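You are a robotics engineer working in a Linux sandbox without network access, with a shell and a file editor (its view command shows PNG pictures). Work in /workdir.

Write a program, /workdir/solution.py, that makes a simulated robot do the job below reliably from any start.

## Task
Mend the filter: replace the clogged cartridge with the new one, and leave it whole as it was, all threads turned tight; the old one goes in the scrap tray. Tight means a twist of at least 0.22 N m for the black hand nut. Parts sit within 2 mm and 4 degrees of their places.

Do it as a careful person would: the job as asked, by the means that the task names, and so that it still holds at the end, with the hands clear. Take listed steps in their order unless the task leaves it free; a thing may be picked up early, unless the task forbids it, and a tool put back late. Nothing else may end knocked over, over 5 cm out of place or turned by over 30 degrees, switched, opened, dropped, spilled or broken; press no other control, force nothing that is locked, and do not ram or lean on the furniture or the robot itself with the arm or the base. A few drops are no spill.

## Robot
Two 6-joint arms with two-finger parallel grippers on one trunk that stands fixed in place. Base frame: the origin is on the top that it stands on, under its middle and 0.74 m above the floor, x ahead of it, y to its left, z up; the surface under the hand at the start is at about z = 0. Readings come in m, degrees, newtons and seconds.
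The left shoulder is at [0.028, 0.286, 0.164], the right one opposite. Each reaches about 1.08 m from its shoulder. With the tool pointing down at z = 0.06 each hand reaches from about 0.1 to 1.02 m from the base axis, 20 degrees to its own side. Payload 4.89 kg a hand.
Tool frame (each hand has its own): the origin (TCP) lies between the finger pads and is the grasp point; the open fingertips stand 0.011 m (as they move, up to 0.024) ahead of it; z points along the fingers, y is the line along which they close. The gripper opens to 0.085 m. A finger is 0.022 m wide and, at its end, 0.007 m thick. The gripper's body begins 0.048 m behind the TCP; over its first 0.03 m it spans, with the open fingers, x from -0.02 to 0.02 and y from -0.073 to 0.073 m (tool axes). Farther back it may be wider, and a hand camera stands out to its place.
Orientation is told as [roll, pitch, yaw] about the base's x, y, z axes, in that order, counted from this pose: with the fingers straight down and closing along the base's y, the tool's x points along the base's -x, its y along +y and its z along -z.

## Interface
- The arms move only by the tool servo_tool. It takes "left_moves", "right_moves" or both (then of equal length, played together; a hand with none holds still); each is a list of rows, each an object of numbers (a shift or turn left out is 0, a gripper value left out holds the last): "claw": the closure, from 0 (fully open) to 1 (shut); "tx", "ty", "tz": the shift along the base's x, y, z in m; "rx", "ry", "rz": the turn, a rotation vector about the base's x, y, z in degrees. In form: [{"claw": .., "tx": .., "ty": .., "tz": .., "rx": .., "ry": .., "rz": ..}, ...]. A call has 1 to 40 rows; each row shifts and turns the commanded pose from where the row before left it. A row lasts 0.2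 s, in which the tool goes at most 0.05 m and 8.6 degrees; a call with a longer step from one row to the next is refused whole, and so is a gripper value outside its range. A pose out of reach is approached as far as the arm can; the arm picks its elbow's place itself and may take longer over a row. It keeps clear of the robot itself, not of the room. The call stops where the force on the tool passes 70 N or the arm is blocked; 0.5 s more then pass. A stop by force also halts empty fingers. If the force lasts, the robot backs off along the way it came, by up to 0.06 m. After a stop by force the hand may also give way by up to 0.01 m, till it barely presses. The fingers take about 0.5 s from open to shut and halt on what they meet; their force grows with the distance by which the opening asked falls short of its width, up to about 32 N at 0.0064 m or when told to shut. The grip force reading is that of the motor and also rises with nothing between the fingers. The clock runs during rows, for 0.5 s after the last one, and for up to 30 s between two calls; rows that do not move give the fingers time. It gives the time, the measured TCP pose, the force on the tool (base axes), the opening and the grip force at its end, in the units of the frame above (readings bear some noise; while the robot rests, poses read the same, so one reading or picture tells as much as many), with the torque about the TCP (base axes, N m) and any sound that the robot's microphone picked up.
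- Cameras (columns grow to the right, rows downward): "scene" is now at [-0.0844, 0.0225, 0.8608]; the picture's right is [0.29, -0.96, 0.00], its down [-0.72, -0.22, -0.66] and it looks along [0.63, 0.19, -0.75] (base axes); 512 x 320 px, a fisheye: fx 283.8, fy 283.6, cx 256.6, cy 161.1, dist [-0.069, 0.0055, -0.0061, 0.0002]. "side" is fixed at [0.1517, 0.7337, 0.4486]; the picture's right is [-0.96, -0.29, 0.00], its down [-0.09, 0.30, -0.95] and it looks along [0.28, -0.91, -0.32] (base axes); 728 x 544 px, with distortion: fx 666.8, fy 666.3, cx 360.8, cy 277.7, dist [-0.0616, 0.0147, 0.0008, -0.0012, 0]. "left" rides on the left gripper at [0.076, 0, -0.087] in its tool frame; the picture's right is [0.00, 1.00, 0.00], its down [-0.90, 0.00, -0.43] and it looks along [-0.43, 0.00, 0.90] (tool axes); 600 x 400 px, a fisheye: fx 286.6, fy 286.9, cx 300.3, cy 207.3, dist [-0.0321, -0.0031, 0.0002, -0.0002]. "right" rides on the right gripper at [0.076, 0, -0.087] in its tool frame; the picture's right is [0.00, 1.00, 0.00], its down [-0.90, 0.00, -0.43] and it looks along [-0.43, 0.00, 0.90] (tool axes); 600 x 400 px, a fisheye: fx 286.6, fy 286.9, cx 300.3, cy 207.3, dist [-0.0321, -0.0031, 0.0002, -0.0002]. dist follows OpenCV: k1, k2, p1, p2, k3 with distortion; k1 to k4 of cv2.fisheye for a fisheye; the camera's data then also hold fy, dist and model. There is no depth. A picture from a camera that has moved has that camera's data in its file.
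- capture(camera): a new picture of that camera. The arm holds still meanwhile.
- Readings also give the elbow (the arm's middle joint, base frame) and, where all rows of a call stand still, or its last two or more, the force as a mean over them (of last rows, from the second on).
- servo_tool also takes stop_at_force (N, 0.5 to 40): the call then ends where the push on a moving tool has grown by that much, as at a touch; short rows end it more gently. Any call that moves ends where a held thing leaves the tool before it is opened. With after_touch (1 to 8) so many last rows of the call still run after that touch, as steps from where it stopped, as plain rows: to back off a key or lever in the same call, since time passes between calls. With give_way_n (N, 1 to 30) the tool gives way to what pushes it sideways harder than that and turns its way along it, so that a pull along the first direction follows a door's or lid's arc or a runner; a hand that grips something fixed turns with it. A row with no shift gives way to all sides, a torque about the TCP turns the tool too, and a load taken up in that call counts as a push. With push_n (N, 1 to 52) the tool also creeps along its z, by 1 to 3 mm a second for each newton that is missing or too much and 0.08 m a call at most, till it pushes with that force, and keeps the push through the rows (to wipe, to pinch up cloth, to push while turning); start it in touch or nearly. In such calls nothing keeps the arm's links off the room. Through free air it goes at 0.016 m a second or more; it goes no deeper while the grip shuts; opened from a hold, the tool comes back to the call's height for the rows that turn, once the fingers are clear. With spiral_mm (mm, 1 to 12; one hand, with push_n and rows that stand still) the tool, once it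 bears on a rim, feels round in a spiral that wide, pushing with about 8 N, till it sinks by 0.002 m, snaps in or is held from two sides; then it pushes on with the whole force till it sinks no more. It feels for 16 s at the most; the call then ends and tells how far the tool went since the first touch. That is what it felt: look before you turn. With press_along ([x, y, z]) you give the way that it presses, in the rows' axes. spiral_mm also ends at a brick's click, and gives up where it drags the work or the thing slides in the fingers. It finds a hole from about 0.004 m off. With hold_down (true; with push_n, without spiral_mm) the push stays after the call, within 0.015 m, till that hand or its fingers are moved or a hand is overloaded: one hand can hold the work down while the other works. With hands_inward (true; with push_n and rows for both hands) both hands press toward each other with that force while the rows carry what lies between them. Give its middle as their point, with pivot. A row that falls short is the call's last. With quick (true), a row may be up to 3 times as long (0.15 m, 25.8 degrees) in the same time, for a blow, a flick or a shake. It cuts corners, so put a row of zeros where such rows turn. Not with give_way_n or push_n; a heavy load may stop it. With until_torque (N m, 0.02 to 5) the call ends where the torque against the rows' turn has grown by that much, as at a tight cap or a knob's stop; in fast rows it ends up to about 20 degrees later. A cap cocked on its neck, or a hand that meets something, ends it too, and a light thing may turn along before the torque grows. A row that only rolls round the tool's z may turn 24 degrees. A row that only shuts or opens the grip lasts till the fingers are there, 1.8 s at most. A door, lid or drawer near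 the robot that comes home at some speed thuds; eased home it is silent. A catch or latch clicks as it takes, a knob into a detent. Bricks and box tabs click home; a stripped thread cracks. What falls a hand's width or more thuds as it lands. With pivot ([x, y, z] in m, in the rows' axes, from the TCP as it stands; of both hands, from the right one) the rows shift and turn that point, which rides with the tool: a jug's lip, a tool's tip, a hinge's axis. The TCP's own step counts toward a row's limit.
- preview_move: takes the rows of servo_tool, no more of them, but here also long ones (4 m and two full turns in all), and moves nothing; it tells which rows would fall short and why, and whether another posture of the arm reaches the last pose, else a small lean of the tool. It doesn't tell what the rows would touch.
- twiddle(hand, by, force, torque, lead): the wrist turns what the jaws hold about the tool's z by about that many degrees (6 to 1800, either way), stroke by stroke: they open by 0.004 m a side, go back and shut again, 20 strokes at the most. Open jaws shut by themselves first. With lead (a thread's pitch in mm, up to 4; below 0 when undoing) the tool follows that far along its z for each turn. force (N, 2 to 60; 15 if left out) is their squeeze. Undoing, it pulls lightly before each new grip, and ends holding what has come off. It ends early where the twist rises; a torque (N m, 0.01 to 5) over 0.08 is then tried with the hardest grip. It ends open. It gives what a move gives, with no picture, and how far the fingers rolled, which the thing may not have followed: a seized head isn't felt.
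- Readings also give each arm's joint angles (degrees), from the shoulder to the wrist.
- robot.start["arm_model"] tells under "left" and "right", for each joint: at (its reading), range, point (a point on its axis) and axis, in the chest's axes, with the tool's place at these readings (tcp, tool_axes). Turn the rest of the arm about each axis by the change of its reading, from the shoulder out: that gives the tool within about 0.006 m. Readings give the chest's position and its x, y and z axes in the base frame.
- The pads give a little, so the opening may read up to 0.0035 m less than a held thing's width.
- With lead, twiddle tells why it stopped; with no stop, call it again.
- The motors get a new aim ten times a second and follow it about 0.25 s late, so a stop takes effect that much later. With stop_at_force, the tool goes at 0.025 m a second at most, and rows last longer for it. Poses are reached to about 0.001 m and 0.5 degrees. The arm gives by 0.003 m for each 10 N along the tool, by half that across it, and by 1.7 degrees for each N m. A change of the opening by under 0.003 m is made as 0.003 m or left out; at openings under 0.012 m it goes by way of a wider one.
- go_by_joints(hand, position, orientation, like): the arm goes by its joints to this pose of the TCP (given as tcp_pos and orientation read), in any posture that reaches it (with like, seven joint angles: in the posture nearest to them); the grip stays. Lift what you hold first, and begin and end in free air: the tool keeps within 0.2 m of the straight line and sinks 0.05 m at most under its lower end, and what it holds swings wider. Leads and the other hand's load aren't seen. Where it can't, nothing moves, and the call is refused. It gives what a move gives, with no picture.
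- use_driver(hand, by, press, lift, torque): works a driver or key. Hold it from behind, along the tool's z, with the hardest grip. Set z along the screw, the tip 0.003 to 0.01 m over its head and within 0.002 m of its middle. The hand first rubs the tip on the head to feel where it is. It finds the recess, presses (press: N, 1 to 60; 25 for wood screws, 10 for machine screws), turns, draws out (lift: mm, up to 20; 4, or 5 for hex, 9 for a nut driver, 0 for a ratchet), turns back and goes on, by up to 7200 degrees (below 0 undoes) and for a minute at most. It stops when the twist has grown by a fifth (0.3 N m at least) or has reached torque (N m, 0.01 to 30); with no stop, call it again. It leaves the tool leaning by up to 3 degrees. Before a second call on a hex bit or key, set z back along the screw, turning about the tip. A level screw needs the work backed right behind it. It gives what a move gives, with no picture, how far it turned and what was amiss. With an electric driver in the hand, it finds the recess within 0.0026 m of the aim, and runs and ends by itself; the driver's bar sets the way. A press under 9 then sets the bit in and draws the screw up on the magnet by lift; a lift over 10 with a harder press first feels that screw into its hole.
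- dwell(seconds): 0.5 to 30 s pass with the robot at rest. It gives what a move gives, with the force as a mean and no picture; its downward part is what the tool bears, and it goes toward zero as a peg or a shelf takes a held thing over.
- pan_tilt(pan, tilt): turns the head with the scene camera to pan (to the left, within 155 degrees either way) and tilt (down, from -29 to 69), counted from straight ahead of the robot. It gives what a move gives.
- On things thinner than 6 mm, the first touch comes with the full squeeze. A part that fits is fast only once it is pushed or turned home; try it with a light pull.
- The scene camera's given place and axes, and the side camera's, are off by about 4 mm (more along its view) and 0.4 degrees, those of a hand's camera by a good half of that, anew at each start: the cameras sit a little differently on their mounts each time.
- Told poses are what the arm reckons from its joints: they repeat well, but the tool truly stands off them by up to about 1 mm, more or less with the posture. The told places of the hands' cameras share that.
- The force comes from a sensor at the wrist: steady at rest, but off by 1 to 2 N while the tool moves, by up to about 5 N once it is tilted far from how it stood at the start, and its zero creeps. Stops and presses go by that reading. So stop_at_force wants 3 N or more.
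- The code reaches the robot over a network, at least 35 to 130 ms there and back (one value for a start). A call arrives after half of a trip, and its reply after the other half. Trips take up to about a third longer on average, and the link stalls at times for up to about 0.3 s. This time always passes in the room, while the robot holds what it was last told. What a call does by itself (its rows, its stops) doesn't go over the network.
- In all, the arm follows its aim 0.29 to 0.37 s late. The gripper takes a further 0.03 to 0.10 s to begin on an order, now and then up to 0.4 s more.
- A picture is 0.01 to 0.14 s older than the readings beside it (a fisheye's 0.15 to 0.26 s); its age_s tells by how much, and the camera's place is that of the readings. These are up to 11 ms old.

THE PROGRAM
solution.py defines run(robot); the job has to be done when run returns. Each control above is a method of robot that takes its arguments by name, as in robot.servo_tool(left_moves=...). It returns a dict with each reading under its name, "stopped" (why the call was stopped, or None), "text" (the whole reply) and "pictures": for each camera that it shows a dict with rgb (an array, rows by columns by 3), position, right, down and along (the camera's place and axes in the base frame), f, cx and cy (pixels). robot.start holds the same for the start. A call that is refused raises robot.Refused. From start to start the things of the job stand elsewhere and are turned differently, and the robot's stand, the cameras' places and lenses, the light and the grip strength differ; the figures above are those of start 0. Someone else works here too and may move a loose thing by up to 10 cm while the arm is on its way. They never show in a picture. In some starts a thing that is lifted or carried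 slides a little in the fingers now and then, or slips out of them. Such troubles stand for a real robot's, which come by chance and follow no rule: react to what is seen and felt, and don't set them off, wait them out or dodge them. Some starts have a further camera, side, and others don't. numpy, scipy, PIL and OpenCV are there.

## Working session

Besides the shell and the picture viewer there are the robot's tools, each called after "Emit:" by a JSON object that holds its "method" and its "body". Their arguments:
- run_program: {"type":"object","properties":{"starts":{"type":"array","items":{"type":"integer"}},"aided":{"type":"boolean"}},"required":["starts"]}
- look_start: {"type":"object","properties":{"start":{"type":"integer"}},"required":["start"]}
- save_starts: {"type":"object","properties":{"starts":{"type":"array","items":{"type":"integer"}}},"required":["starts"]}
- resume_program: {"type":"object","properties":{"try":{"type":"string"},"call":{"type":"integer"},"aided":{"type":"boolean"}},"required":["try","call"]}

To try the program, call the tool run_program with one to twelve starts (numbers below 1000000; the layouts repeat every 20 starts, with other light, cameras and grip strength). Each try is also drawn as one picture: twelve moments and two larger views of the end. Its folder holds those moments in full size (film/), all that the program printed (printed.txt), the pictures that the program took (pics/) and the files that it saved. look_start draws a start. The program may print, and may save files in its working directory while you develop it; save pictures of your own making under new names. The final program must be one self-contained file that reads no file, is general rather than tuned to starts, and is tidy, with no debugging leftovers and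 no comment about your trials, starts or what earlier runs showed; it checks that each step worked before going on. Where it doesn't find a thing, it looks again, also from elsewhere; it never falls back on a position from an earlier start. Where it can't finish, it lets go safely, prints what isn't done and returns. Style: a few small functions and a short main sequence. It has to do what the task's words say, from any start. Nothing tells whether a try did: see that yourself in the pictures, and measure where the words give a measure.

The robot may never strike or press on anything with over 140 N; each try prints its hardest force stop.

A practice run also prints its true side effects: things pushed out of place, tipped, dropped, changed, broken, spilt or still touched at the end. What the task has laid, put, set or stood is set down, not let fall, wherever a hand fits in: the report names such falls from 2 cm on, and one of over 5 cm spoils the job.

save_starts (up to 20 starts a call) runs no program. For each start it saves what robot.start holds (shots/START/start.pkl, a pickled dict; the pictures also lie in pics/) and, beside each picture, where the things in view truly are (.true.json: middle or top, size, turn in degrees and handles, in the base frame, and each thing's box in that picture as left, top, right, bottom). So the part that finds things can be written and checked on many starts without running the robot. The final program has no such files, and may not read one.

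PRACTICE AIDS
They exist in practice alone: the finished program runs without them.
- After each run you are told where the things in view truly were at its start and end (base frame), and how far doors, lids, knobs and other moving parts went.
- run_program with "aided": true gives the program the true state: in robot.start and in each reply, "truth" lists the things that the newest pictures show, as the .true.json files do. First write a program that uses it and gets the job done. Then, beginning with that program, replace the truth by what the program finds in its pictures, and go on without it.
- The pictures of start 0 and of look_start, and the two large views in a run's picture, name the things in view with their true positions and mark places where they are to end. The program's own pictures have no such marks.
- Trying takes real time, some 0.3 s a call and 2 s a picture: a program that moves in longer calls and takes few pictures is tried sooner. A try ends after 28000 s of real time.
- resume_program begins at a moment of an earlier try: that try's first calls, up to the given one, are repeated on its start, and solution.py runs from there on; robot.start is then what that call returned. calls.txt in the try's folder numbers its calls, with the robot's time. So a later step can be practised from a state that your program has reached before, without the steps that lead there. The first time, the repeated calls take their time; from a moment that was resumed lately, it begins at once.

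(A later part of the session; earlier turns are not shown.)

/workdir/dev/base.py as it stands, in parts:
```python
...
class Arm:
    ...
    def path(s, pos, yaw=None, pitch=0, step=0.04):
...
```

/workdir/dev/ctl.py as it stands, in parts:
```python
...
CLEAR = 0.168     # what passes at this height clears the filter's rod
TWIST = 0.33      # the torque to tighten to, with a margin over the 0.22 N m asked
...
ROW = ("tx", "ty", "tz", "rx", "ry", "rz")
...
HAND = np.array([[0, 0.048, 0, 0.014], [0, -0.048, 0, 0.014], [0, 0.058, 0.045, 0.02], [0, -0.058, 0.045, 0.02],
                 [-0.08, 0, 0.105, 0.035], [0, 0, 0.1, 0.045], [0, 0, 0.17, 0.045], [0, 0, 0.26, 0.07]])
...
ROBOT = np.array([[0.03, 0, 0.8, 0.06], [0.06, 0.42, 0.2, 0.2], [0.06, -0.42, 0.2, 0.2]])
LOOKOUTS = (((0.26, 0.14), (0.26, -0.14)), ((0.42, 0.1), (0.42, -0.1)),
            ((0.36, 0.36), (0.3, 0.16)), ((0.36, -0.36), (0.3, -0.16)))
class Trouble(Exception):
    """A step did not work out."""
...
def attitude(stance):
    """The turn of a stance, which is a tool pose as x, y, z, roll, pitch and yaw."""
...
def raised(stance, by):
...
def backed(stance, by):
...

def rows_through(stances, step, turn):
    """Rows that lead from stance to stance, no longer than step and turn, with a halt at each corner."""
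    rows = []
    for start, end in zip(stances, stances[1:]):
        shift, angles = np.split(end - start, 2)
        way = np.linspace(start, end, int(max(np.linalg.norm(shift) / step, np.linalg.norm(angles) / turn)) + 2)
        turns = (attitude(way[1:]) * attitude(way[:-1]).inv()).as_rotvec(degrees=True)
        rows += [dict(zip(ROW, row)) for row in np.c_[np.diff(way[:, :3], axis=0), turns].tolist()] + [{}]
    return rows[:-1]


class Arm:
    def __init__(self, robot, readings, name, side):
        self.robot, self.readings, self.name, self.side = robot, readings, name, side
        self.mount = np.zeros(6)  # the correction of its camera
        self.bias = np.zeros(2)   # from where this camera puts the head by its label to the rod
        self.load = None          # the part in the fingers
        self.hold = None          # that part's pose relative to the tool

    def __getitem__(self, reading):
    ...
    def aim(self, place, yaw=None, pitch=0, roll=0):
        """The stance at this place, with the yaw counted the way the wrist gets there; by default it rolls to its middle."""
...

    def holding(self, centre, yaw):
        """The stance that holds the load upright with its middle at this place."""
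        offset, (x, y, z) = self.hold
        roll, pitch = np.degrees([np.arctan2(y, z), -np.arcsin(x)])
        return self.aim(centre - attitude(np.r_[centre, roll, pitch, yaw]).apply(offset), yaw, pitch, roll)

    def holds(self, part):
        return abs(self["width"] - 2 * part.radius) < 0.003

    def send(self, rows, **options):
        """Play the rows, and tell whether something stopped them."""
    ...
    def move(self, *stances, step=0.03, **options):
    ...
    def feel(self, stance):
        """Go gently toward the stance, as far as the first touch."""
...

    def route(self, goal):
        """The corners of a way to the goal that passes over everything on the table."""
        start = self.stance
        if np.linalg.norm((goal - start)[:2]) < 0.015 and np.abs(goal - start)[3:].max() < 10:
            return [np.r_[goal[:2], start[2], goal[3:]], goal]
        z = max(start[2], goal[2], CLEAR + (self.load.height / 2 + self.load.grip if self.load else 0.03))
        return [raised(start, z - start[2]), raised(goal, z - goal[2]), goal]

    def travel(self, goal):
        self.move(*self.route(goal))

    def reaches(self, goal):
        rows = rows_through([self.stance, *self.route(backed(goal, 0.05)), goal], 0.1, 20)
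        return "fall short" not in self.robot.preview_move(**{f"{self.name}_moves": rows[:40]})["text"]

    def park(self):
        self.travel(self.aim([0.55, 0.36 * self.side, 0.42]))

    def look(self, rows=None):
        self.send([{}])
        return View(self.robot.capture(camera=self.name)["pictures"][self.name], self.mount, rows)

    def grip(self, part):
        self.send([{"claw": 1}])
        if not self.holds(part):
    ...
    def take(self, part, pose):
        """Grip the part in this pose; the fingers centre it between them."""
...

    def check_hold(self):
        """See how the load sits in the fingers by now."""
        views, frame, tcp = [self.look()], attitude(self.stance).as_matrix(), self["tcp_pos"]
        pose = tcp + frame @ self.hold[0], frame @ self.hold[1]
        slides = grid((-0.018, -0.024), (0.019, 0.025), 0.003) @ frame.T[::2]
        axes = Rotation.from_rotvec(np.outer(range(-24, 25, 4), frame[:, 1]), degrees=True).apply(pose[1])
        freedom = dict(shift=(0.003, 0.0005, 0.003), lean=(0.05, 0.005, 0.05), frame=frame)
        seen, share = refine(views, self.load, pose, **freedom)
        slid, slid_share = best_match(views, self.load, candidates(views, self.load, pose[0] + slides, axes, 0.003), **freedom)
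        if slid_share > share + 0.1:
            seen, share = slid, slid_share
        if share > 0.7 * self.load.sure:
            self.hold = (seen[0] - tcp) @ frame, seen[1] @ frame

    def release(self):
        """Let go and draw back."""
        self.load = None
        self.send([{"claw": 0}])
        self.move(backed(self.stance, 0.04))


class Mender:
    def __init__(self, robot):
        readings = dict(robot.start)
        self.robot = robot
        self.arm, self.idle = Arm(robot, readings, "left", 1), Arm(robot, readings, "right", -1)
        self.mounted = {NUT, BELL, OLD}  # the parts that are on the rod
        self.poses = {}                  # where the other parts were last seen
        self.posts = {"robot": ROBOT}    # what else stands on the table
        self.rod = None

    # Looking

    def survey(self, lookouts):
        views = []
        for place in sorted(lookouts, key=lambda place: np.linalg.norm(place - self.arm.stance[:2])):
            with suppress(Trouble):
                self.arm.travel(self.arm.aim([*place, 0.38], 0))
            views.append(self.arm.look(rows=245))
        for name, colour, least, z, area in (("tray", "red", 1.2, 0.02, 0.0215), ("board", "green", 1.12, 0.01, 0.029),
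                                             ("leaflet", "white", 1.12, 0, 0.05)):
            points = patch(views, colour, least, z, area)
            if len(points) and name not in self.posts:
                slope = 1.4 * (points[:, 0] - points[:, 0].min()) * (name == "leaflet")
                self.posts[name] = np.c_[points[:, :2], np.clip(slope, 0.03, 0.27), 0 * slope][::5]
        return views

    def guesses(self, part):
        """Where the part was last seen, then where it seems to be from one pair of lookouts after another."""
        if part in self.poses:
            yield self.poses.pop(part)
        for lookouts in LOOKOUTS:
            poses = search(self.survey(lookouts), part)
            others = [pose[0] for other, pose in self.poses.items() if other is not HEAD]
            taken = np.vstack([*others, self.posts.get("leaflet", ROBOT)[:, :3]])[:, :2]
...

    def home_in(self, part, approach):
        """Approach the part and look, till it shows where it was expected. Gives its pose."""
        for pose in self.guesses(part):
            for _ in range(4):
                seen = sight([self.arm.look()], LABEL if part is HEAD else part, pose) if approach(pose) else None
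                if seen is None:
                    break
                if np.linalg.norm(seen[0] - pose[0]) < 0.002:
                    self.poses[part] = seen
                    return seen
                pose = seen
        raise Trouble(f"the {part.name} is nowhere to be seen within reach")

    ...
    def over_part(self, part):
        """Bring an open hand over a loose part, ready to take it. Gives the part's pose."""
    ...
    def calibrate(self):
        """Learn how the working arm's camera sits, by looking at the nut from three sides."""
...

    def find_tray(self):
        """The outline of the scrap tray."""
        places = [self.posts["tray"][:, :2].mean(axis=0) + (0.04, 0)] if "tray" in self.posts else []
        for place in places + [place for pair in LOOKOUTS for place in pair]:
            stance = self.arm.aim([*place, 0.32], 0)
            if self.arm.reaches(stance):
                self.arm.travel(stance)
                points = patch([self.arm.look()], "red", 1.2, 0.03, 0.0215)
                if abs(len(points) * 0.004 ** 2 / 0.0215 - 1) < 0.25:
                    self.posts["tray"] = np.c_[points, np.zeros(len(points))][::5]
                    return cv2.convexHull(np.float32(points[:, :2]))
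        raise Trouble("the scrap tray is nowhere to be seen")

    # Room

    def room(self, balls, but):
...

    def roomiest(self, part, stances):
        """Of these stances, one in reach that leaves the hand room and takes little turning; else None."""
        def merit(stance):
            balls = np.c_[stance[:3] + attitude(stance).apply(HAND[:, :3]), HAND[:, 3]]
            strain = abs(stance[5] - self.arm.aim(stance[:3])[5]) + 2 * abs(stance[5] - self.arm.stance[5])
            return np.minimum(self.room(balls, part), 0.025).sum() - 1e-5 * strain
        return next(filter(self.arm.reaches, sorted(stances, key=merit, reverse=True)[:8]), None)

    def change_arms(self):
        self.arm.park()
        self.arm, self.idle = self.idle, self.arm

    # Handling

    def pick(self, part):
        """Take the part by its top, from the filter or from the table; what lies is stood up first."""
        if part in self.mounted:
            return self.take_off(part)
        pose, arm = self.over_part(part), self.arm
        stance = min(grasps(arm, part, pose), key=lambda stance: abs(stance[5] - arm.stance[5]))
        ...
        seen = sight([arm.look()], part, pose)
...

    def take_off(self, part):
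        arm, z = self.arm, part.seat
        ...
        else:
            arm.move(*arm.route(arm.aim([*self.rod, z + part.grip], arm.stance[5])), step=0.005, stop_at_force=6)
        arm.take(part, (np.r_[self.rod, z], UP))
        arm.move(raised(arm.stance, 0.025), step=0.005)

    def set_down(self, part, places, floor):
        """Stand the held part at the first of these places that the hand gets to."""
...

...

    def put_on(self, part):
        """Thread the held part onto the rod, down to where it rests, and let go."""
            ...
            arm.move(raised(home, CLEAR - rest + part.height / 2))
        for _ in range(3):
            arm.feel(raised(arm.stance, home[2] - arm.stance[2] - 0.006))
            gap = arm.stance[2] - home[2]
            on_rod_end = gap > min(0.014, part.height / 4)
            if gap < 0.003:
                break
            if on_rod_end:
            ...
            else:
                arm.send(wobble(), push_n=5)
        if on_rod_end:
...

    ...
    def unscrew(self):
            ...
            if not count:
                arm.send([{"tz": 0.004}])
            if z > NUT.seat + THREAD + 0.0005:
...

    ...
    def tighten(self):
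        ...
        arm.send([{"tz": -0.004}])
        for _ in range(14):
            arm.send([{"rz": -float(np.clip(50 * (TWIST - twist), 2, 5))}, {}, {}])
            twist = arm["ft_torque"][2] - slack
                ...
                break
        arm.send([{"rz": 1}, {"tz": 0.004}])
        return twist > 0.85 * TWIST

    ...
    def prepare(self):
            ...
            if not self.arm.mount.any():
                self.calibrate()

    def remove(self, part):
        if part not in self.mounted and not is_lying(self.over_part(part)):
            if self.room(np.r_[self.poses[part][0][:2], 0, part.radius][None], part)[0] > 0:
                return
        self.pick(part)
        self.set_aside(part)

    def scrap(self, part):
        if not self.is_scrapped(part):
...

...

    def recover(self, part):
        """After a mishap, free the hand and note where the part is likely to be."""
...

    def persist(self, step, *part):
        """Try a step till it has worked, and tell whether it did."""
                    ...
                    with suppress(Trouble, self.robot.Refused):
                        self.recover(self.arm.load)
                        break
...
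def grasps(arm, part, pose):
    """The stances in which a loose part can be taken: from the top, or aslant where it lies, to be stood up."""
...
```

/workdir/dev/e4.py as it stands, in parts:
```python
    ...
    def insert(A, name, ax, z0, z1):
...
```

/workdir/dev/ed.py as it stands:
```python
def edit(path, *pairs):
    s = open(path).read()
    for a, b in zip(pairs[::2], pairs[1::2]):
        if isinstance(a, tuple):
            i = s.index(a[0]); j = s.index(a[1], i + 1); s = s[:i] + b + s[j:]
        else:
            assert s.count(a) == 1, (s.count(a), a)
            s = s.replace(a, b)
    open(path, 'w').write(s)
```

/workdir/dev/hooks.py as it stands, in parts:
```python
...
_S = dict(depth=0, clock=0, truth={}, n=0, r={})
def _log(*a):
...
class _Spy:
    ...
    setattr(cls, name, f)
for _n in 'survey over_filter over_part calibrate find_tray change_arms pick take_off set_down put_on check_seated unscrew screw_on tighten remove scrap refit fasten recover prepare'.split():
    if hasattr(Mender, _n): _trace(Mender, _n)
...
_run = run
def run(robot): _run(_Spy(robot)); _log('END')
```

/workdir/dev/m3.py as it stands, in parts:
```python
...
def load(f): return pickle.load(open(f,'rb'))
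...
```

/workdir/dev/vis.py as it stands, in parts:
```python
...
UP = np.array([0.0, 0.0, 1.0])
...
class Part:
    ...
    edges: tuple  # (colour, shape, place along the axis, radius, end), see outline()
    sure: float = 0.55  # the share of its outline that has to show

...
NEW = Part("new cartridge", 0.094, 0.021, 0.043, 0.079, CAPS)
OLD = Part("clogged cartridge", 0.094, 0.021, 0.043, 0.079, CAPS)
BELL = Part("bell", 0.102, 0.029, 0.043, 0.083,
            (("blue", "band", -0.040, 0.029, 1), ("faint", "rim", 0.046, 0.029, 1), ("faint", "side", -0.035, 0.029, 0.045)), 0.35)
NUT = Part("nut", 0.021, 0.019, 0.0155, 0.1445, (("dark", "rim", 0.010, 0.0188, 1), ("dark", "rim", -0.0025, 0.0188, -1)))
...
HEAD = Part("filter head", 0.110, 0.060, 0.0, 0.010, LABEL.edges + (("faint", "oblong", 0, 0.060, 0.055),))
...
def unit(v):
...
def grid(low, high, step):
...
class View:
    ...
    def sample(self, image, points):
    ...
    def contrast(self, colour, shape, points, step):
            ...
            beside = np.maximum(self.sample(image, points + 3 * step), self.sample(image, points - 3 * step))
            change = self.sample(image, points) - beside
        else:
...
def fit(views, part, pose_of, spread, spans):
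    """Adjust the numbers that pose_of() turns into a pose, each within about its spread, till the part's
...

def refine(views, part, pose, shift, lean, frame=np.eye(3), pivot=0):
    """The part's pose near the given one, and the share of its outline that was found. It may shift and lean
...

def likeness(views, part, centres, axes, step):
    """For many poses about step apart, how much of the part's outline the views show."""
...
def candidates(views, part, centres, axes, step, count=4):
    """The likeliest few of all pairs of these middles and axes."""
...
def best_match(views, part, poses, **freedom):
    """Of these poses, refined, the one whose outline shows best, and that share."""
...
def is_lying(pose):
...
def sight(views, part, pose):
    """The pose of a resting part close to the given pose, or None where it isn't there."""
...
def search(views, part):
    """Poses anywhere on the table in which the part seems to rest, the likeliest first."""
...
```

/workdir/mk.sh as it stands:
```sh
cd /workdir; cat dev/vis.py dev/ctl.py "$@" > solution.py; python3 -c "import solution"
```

```bash
cd /workdir && python3 - <<'EOF'
import sys; sys.path.insert(0,'dev')
from ed import edit
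edit('dev/vis.py',
'"band", -0.040, 0.029, 1','"band", -0.040, 0.0292, 1',
'change = self.sample(image, points) - beside','change = 2 * (self.sample(image, points) - beside)',
('def refine(','def likeness('),'''def refine(views, part, pose, shift, lean, frame=np.eye(3)):
    """The part's pose near the given one, and the share of its outline that was found.
    It may shift and lean by about so much along the frame's axes."""
    def pose_of(x):
        return pose[0] + frame @ x[:3], unit(pose[1] + frame @ x[3:])
    x, share = fit(views, part, pose_of, np.r_[np.ones(3) * shift, np.ones(3) * lean], (6, 3, 2))
    return pose_of(x), share


''',
'sure: float = 0.55','sure: float = 0.5')
edit('dev/ctl.py',
('def rows_through(','class Arm:'),'''def hand_balls(stance):
    return np.c_[stance[:3] + attitude(stance).apply(HAND[:, :3]), HAND[:, 3]]


def rows_through(stances, step, turn):
    """Rows that lead from stance to stance, no longer than step and turn, with a halt at each corner."""
    rows = []
    for start, end in zip(stances, stances[1:]):
        shift, angles = np.split(end - start, 2)
        way = np.linspace(start, end, int(max(np.linalg.norm(shift) / step, np.abs(angles).sum() / turn)) + 2)
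        turns = (attitude(way[1:]) * attitude(way[:-1]).inv()).as_rotvec(degrees=True)
        rows += [dict(zip(ROW, row)) for row in np.c_[np.diff(way[:, :3], axis=0), turns].tolist()] + [{}]
    return rows[:-1]


def wobble(lean):
    """Rows that rock the tool once round a cone of so many degrees and set it upright again."""
    leans = np.r_[0, lean * np.exp(1j * np.linspace(0, 2 * np.pi, 20)), 0]
    return [{"rx": step.real, "ry": step.imag} for step in np.diff(leans).tolist()]


class Bench:
    """What is known of the things on the table."""

    def __init__(self):
        self.mounted = {NUT, BELL, OLD}  # the parts that are on the rod
        self.poses = {}                  # where the head and the loose parts were last seen
        self.posts = {"robot": ROBOT}    # what else stands about

    def note_surroundings(self, views):
        for name, colour, least, z, area in SURROUNDINGS:
            points = patch(views, colour, least, z, area)[::5]
            if len(points) and name not in self.posts:
                if name == "leaflet":  # it leans back from its front edge
                    points[:, 2] = np.minimum(1.4 * (points[:, 0] - points[:, 0].min()), 0.27)
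                self.posts[name] = np.c_[points, np.full(len(points), 0.005)]

    def room(self, balls, but=None):
        """How far each of these balls stays from everything on the table but one part."""
        posts = list(self.posts.values())
        for part, (centre, axis) in self.poses.items():
            if part is HEAD:
                posts += [[*(centre + out * np.cross(UP, axis))[:2], top, radius] for out, top, radius in HEAD_POSTS]
            elif part is not but:
                posts += [[*(centre + end * part.height * axis)[:2], 2 * centre[2], part.radius] for end in (-0.4, 0, 0.4)]
        posts = np.vstack(posts)
        beside = np.linalg.norm(balls[:, None, :2] - posts[:, :2], axis=2) - posts[:, 3]
        return np.maximum(beside, balls[:, 2:3] - posts[:, 2]).min(axis=1) - balls[:, 3]

    def free_spots(self):
        """Bare places before the robot, the roomiest first."""
        spots = grid((0.12, -0.24), (0.41, 0.25), 0.02)
        merit = np.minimum(self.room(np.c_[spots, 0 * spots]), 0.08) - 0.03 * np.linalg.norm(spots - (0.3, 0), axis=1)
        return spots[np.argsort(-merit)[:12]]


''',
'''    def __init__(self, robot, readings, name, side):
        self.robot, self.readings, self.name, self.side = robot, readings, name, side
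''','''    def __init__(self, robot, readings, bench, name, side):
        self.robot, self.readings, self.bench, self.name, self.side = robot, readings, bench, name, side
''',
('    def holding(self','    def holds('),'''    def holding(self, centre, yaw, tipped=0):
        """The stance that holds the load with its middle at this place, upright or tipped forward by so many degrees."""
        offset, (x, y, z) = self.hold
        roll, pitch = np.degrees(y * z), tipped - np.degrees(np.arctan2(x, z))
        return self.aim(centre - attitude(np.r_[centre, roll, pitch, yaw]).apply(offset), yaw, pitch, roll)

''',
('    def route(self','    def reaches('),'''    def route(self, goal):
        """The corners of a way to the goal: up, across and down. A load goes no higher than it has to."""
        start = self.stance
        if np.linalg.norm((goal - start)[:2]) < 0.015 and np.abs(goal - start)[3:].max() < 10:
            z = max(start[2], goal[2])
        elif not self.load:
            z = max(start[2], goal[2], CLEAR + 0.03)
        else:
            hang, way = self.load.height / 2 + self.load.grip, np.linspace(start, goal, 15)
            low = max(start[2], goal[2], hang + 0.04)
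            balls = [[*hand_balls(raised(stance, low - stance[2])), [*stance[:2], low - hang + 0.03, 0.03]] for stance in way]
            z = low if self.bench.room(np.vstack(balls)).min() > 0.02 else max(low, hang + CLEAR)
        return [raised(start, z - start[2]), raised(goal, z - goal[2]), goal]

    def travel(self, goal):
        """Go to the goal; down among the things on the table the hand stops at a touch."""
        corners = self.route(goal)
        if goal[2] < min(CLEAR + 0.02, corners[1][2] - 0.005):
            self.move(*corners[:2], raised(goal, min(corners[1][2], CLEAR + 0.03) - goal[2]))
            self.move(goal, step=0.005, stop_at_force=6)
        else:
            self.move(*corners)

''',
('    def check_hold(self','    def release('),'''    def check_hold(self):
        """See whether the load has slid or tilted in the fingers."""
        views, frame, tcp = [self.look()], attitude(self.stance).as_matrix(), self["tcp_pos"]
        pose = tcp + frame @ self.hold[0], frame @ self.hold[1]
        centres = pose[0] + grid((-0.018, -0.024), (0.019, 0.025), 0.003) @ frame.T[::2]
        axes = Rotation.from_rotvec(np.outer(range(-24, 25, 4), frame[:, 1]), degrees=True).apply(pose[1])
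        seen, share = refine(views, self.load, pose, (0.003, 0.001, 0.003), 0.001, frame)
        slid, slid_share = best_match(views, self.load, [pose, *candidates(views, self.load, centres, axes, 0.003)],
                                      shift=(0.003, 0.001, 0.003), lean=(0.05, 0.01, 0.05), frame=frame)
        if slid_share > share + 0.07:
            seen, share = slid, slid_share
        if share > 0.7 * self.load.sure:
            self.hold = (seen[0] - tcp) @ frame, seen[1] @ frame

''',
('class Mender:','    def home_in('),'''class Mender:
    def __init__(self, robot):
        readings, self.robot, self.bench = dict(robot.start), robot, Bench()
        self.arm, self.idle = (Arm(robot, readings, self.bench, *which) for which in (("left", 1), ("right", -1)))
        self.poses, self.mounted, self.rod = self.bench.poses, self.bench.mounted, None

    # Looking

    def survey(self, lookouts):
        views = []
        for place in sorted(lookouts, key=lambda place: np.linalg.norm(place - self.arm.stance[:2])):
            with suppress(Trouble):
                self.arm.travel(self.arm.aim([*place, 0.38], 0))
            views.append(self.arm.look(rows=245))
        self.bench.note_surroundings(views)
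        return views

    def guesses(self, part):
        """Where the part was last seen, then where it seems to be from one pair of lookouts after another."""
        if part in self.poses:
            yield self.poses.pop(part)
        for lookouts in LOOKOUTS:
            poses = search(self.survey(lookouts), part)
            yield from [pose for pose in poses if self.bench.room(np.array([[*pose[0][:2], 0.032, 0]])) > 0][:3]

''',
('    def find_tray(','    def roomiest('),'''    def find_tray(self):
        """The outline of the scrap tray."""
        posts = self.bench.posts
        places = [posts["tray"][:, :2].mean(axis=0) + (0.04, 0)] if "tray" in posts else []
        for place in places + [place for pair in LOOKOUTS for place in pair]:
            stance = self.arm.aim([*place, 0.3], 0)
            if self.arm.reaches(stance):
                self.arm.travel(stance)
                points = patch([self.arm.look()], *SURROUNDINGS[0][1:])
                if abs(len(points) * 0.004 ** 2 / 0.0215 - 1) < 0.25:
                    posts["tray"] = np.c_[points, np.zeros(len(points))][::5]
                    return cv2.convexHull(np.float32(points[:, :2]))
        raise Trouble("the scrap tray is nowhere to be seen")

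''',
('    def roomiest(','    def change_arms('),'''    def roomiest(self, part, stances):
        """Of these stances, one in reach that leaves the hand room and takes little turning; else None."""
        def room(stance):
            return np.minimum(self.bench.room(hand_balls(stance), part), 0.025)

        def merit(stance):
            strain = abs(stance[5] - self.arm.aim(stance[:3])[5]) + 2 * abs(stance[5] - self.arm.stance[5])
            return room(stance).sum() - 1e-5 * strain
        stances = sorted((stance for stance in stances if room(stance).min() > 0), key=merit, reverse=True)
        return next(filter(self.arm.reaches, stances[:8]), None)

''',
('    def pick(self','    def take_off('),'''    def take_up(self, part, pose):
        """Take the loose part over which the hand waits."""
        arm = self.arm
        stance = min(grasps(arm, part, pose), key=lambda stance: np.abs(stance - arm.stance).sum())
        arm.move(backed(stance, 0.035), stance, step=0.005, stop_at_force=6)
        seen = sight([arm.look()], part, pose)
        if seen is None or np.linalg.norm(seen[0] - pose[0]) > 0.005:
            raise Trouble(f"the {part.name} is not between the fingers")
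        arm.take(part, (seen[0], seen[1] * np.sign(seen[1] @ attitude(stance).apply([1, 0, 1]))))
        del self.poses[part]

    def stand_up(self, part):
        """See to it that the loose part stands upright. Gives its pose, with the hand waiting over it."""
        for _ in range(4):
            pose = self.over_part(part)
            if not is_lying(pose):
                return pose
            self.take_up(part, pose)
            self.set_down(part, self.bench.free_spots())
        raise Trouble(f"the {part.name} does not stand")

    def pick(self, part):
        if part in self.mounted:
            self.take_off(part)
        else:
            self.take_up(part, self.stand_up(part))

''',
'''            arm.move(*arm.route(arm.aim([*self.rod, z + part.grip], arm.stance[5])), step=0.005, stop_at_force=6)
''','''            arm.travel(arm.aim([*self.rod, z + part.grip], arm.stance[5]))
''',
('    def set_down(','    def put_on('),'''    def set_down(self, part, places, floor=0):
        """Stand the held part at the first of these places that the hand gets to; lay it if the grip is wrong for that."""
        arm = self.arm
        tipped = 90 * (arm.hold[1][2] < 0.4)
        for place in places:
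            centre = np.r_[place, floor + (part.radius if tipped else part.height / 2)]
            stance = self.roomiest(part, [arm.holding(centre, arm.stance[5] + turn, tipped) for turn in range(0, 360, 30)])
            if stance is not None:
                arm.travel(raised(stance, 0.03))
                arm.check_hold()
                stance = arm.holding(centre, stance[5], tipped)
                arm.move(raised(stance, 0.025), step=0.005)
                arm.feel(raised(stance, -0.01))
                if arm.stance[2] - stance[2] < 0.008:
                    self.poses[part] = centre, attitude(np.r_[centre, 0, tipped, stance[5]]).apply(UP)
                    return arm.release()
        raise Trouble(f"there is no place for the {part.name}")

''',
'''        for _ in range(3):
            arm.feel(''','''        for lean in (0.8, 1.6, 2.4, 0):
            arm.feel(''',
'''            if gap < 0.003:
                break''','''            if gap < 0.003 or not lean:
                break''',
'wobble(), push_n','wobble(lean), push_n',
'''        for _ in range(14):
            arm.send([{"rz": -float(np.clip(50 * (TWIST - twist), 2, 5))}, {}, {}])''','''        for _ in range(25):
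            arm.send([{"rz": -2}, {}, {}])''',
'''[{"rz": 1}, {"tz": 0.004}]''','''[{"tz": 0.004}]''',
'''                self.calibrate()
''','''                self.calibrate()
        self.over_part(NEW)
''',
('    def remove(self','    def scrap('),'''    def remove(self, part):
        if part in self.mounted:
            self.take_off(part)
            self.set_down(part, self.bench.free_spots())
        self.stand_up(part)

''',
('    def recover(self','    def persist('),'''    def recover(self):
        """After a mishap, free the hand and note where its load is likely to be."""
        arm, part = self.arm, self.arm.load
        if part:
            arm.load = None
            arm.send([{}] * 5)
            if arm.holds(part):
                arm.load = part
                return self.set_down(part, self.bench.free_spots())
            if np.linalg.norm(arm.stance[:2] - self.rod) < 0.02:
                self.mounted.add(part)
        arm.release()

''',
'self.recover(self.arm.load)','self.recover()',
'''LOOKOUTS = (''','''# The filter as posts (to the side of its rod, top, radius): plate, collar, ports and bell.
HEAD_POSTS = ((0, 0.012, 0.08), (0, 0.04, 0.04), (0.055, 0.035, 0.02), (-0.055, 0.035, 0.02), (0, 0.155, 0.03))
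# Name, colour, least tint, height and area of the flat things.
SURROUNDINGS = (("tray", "red", 1.2, 0.025, 0.0215), ("board", "green", 1.12, 0.01, 0.029), ("leaflet", "white", 1.12, 0, 0.05))
LOOKOUTS = (''')
edit('dev/hooks.py','pick take_off','stand_up take_up take_off',
"def run(robot): _run(_Spy(robot)); _log('END')","""def run(robot): _run(_Spy(robot)); _log('END')
_pa = patch
def patch(views, colour, *a):
    p = _pa(views, colour, *a)
    if len(views) == 1: _log('patch', len(p) * 16e-6 / .0215, cv2.minAreaRect(np.float32(p[:, :2] * 1000))[0] if len(p) else '', _S['truth'].get('scrap tray', {}).get('centre'))
    return p""")
EOF
sh mk.sh dev/hooks.py
```

```text
(no output)
```

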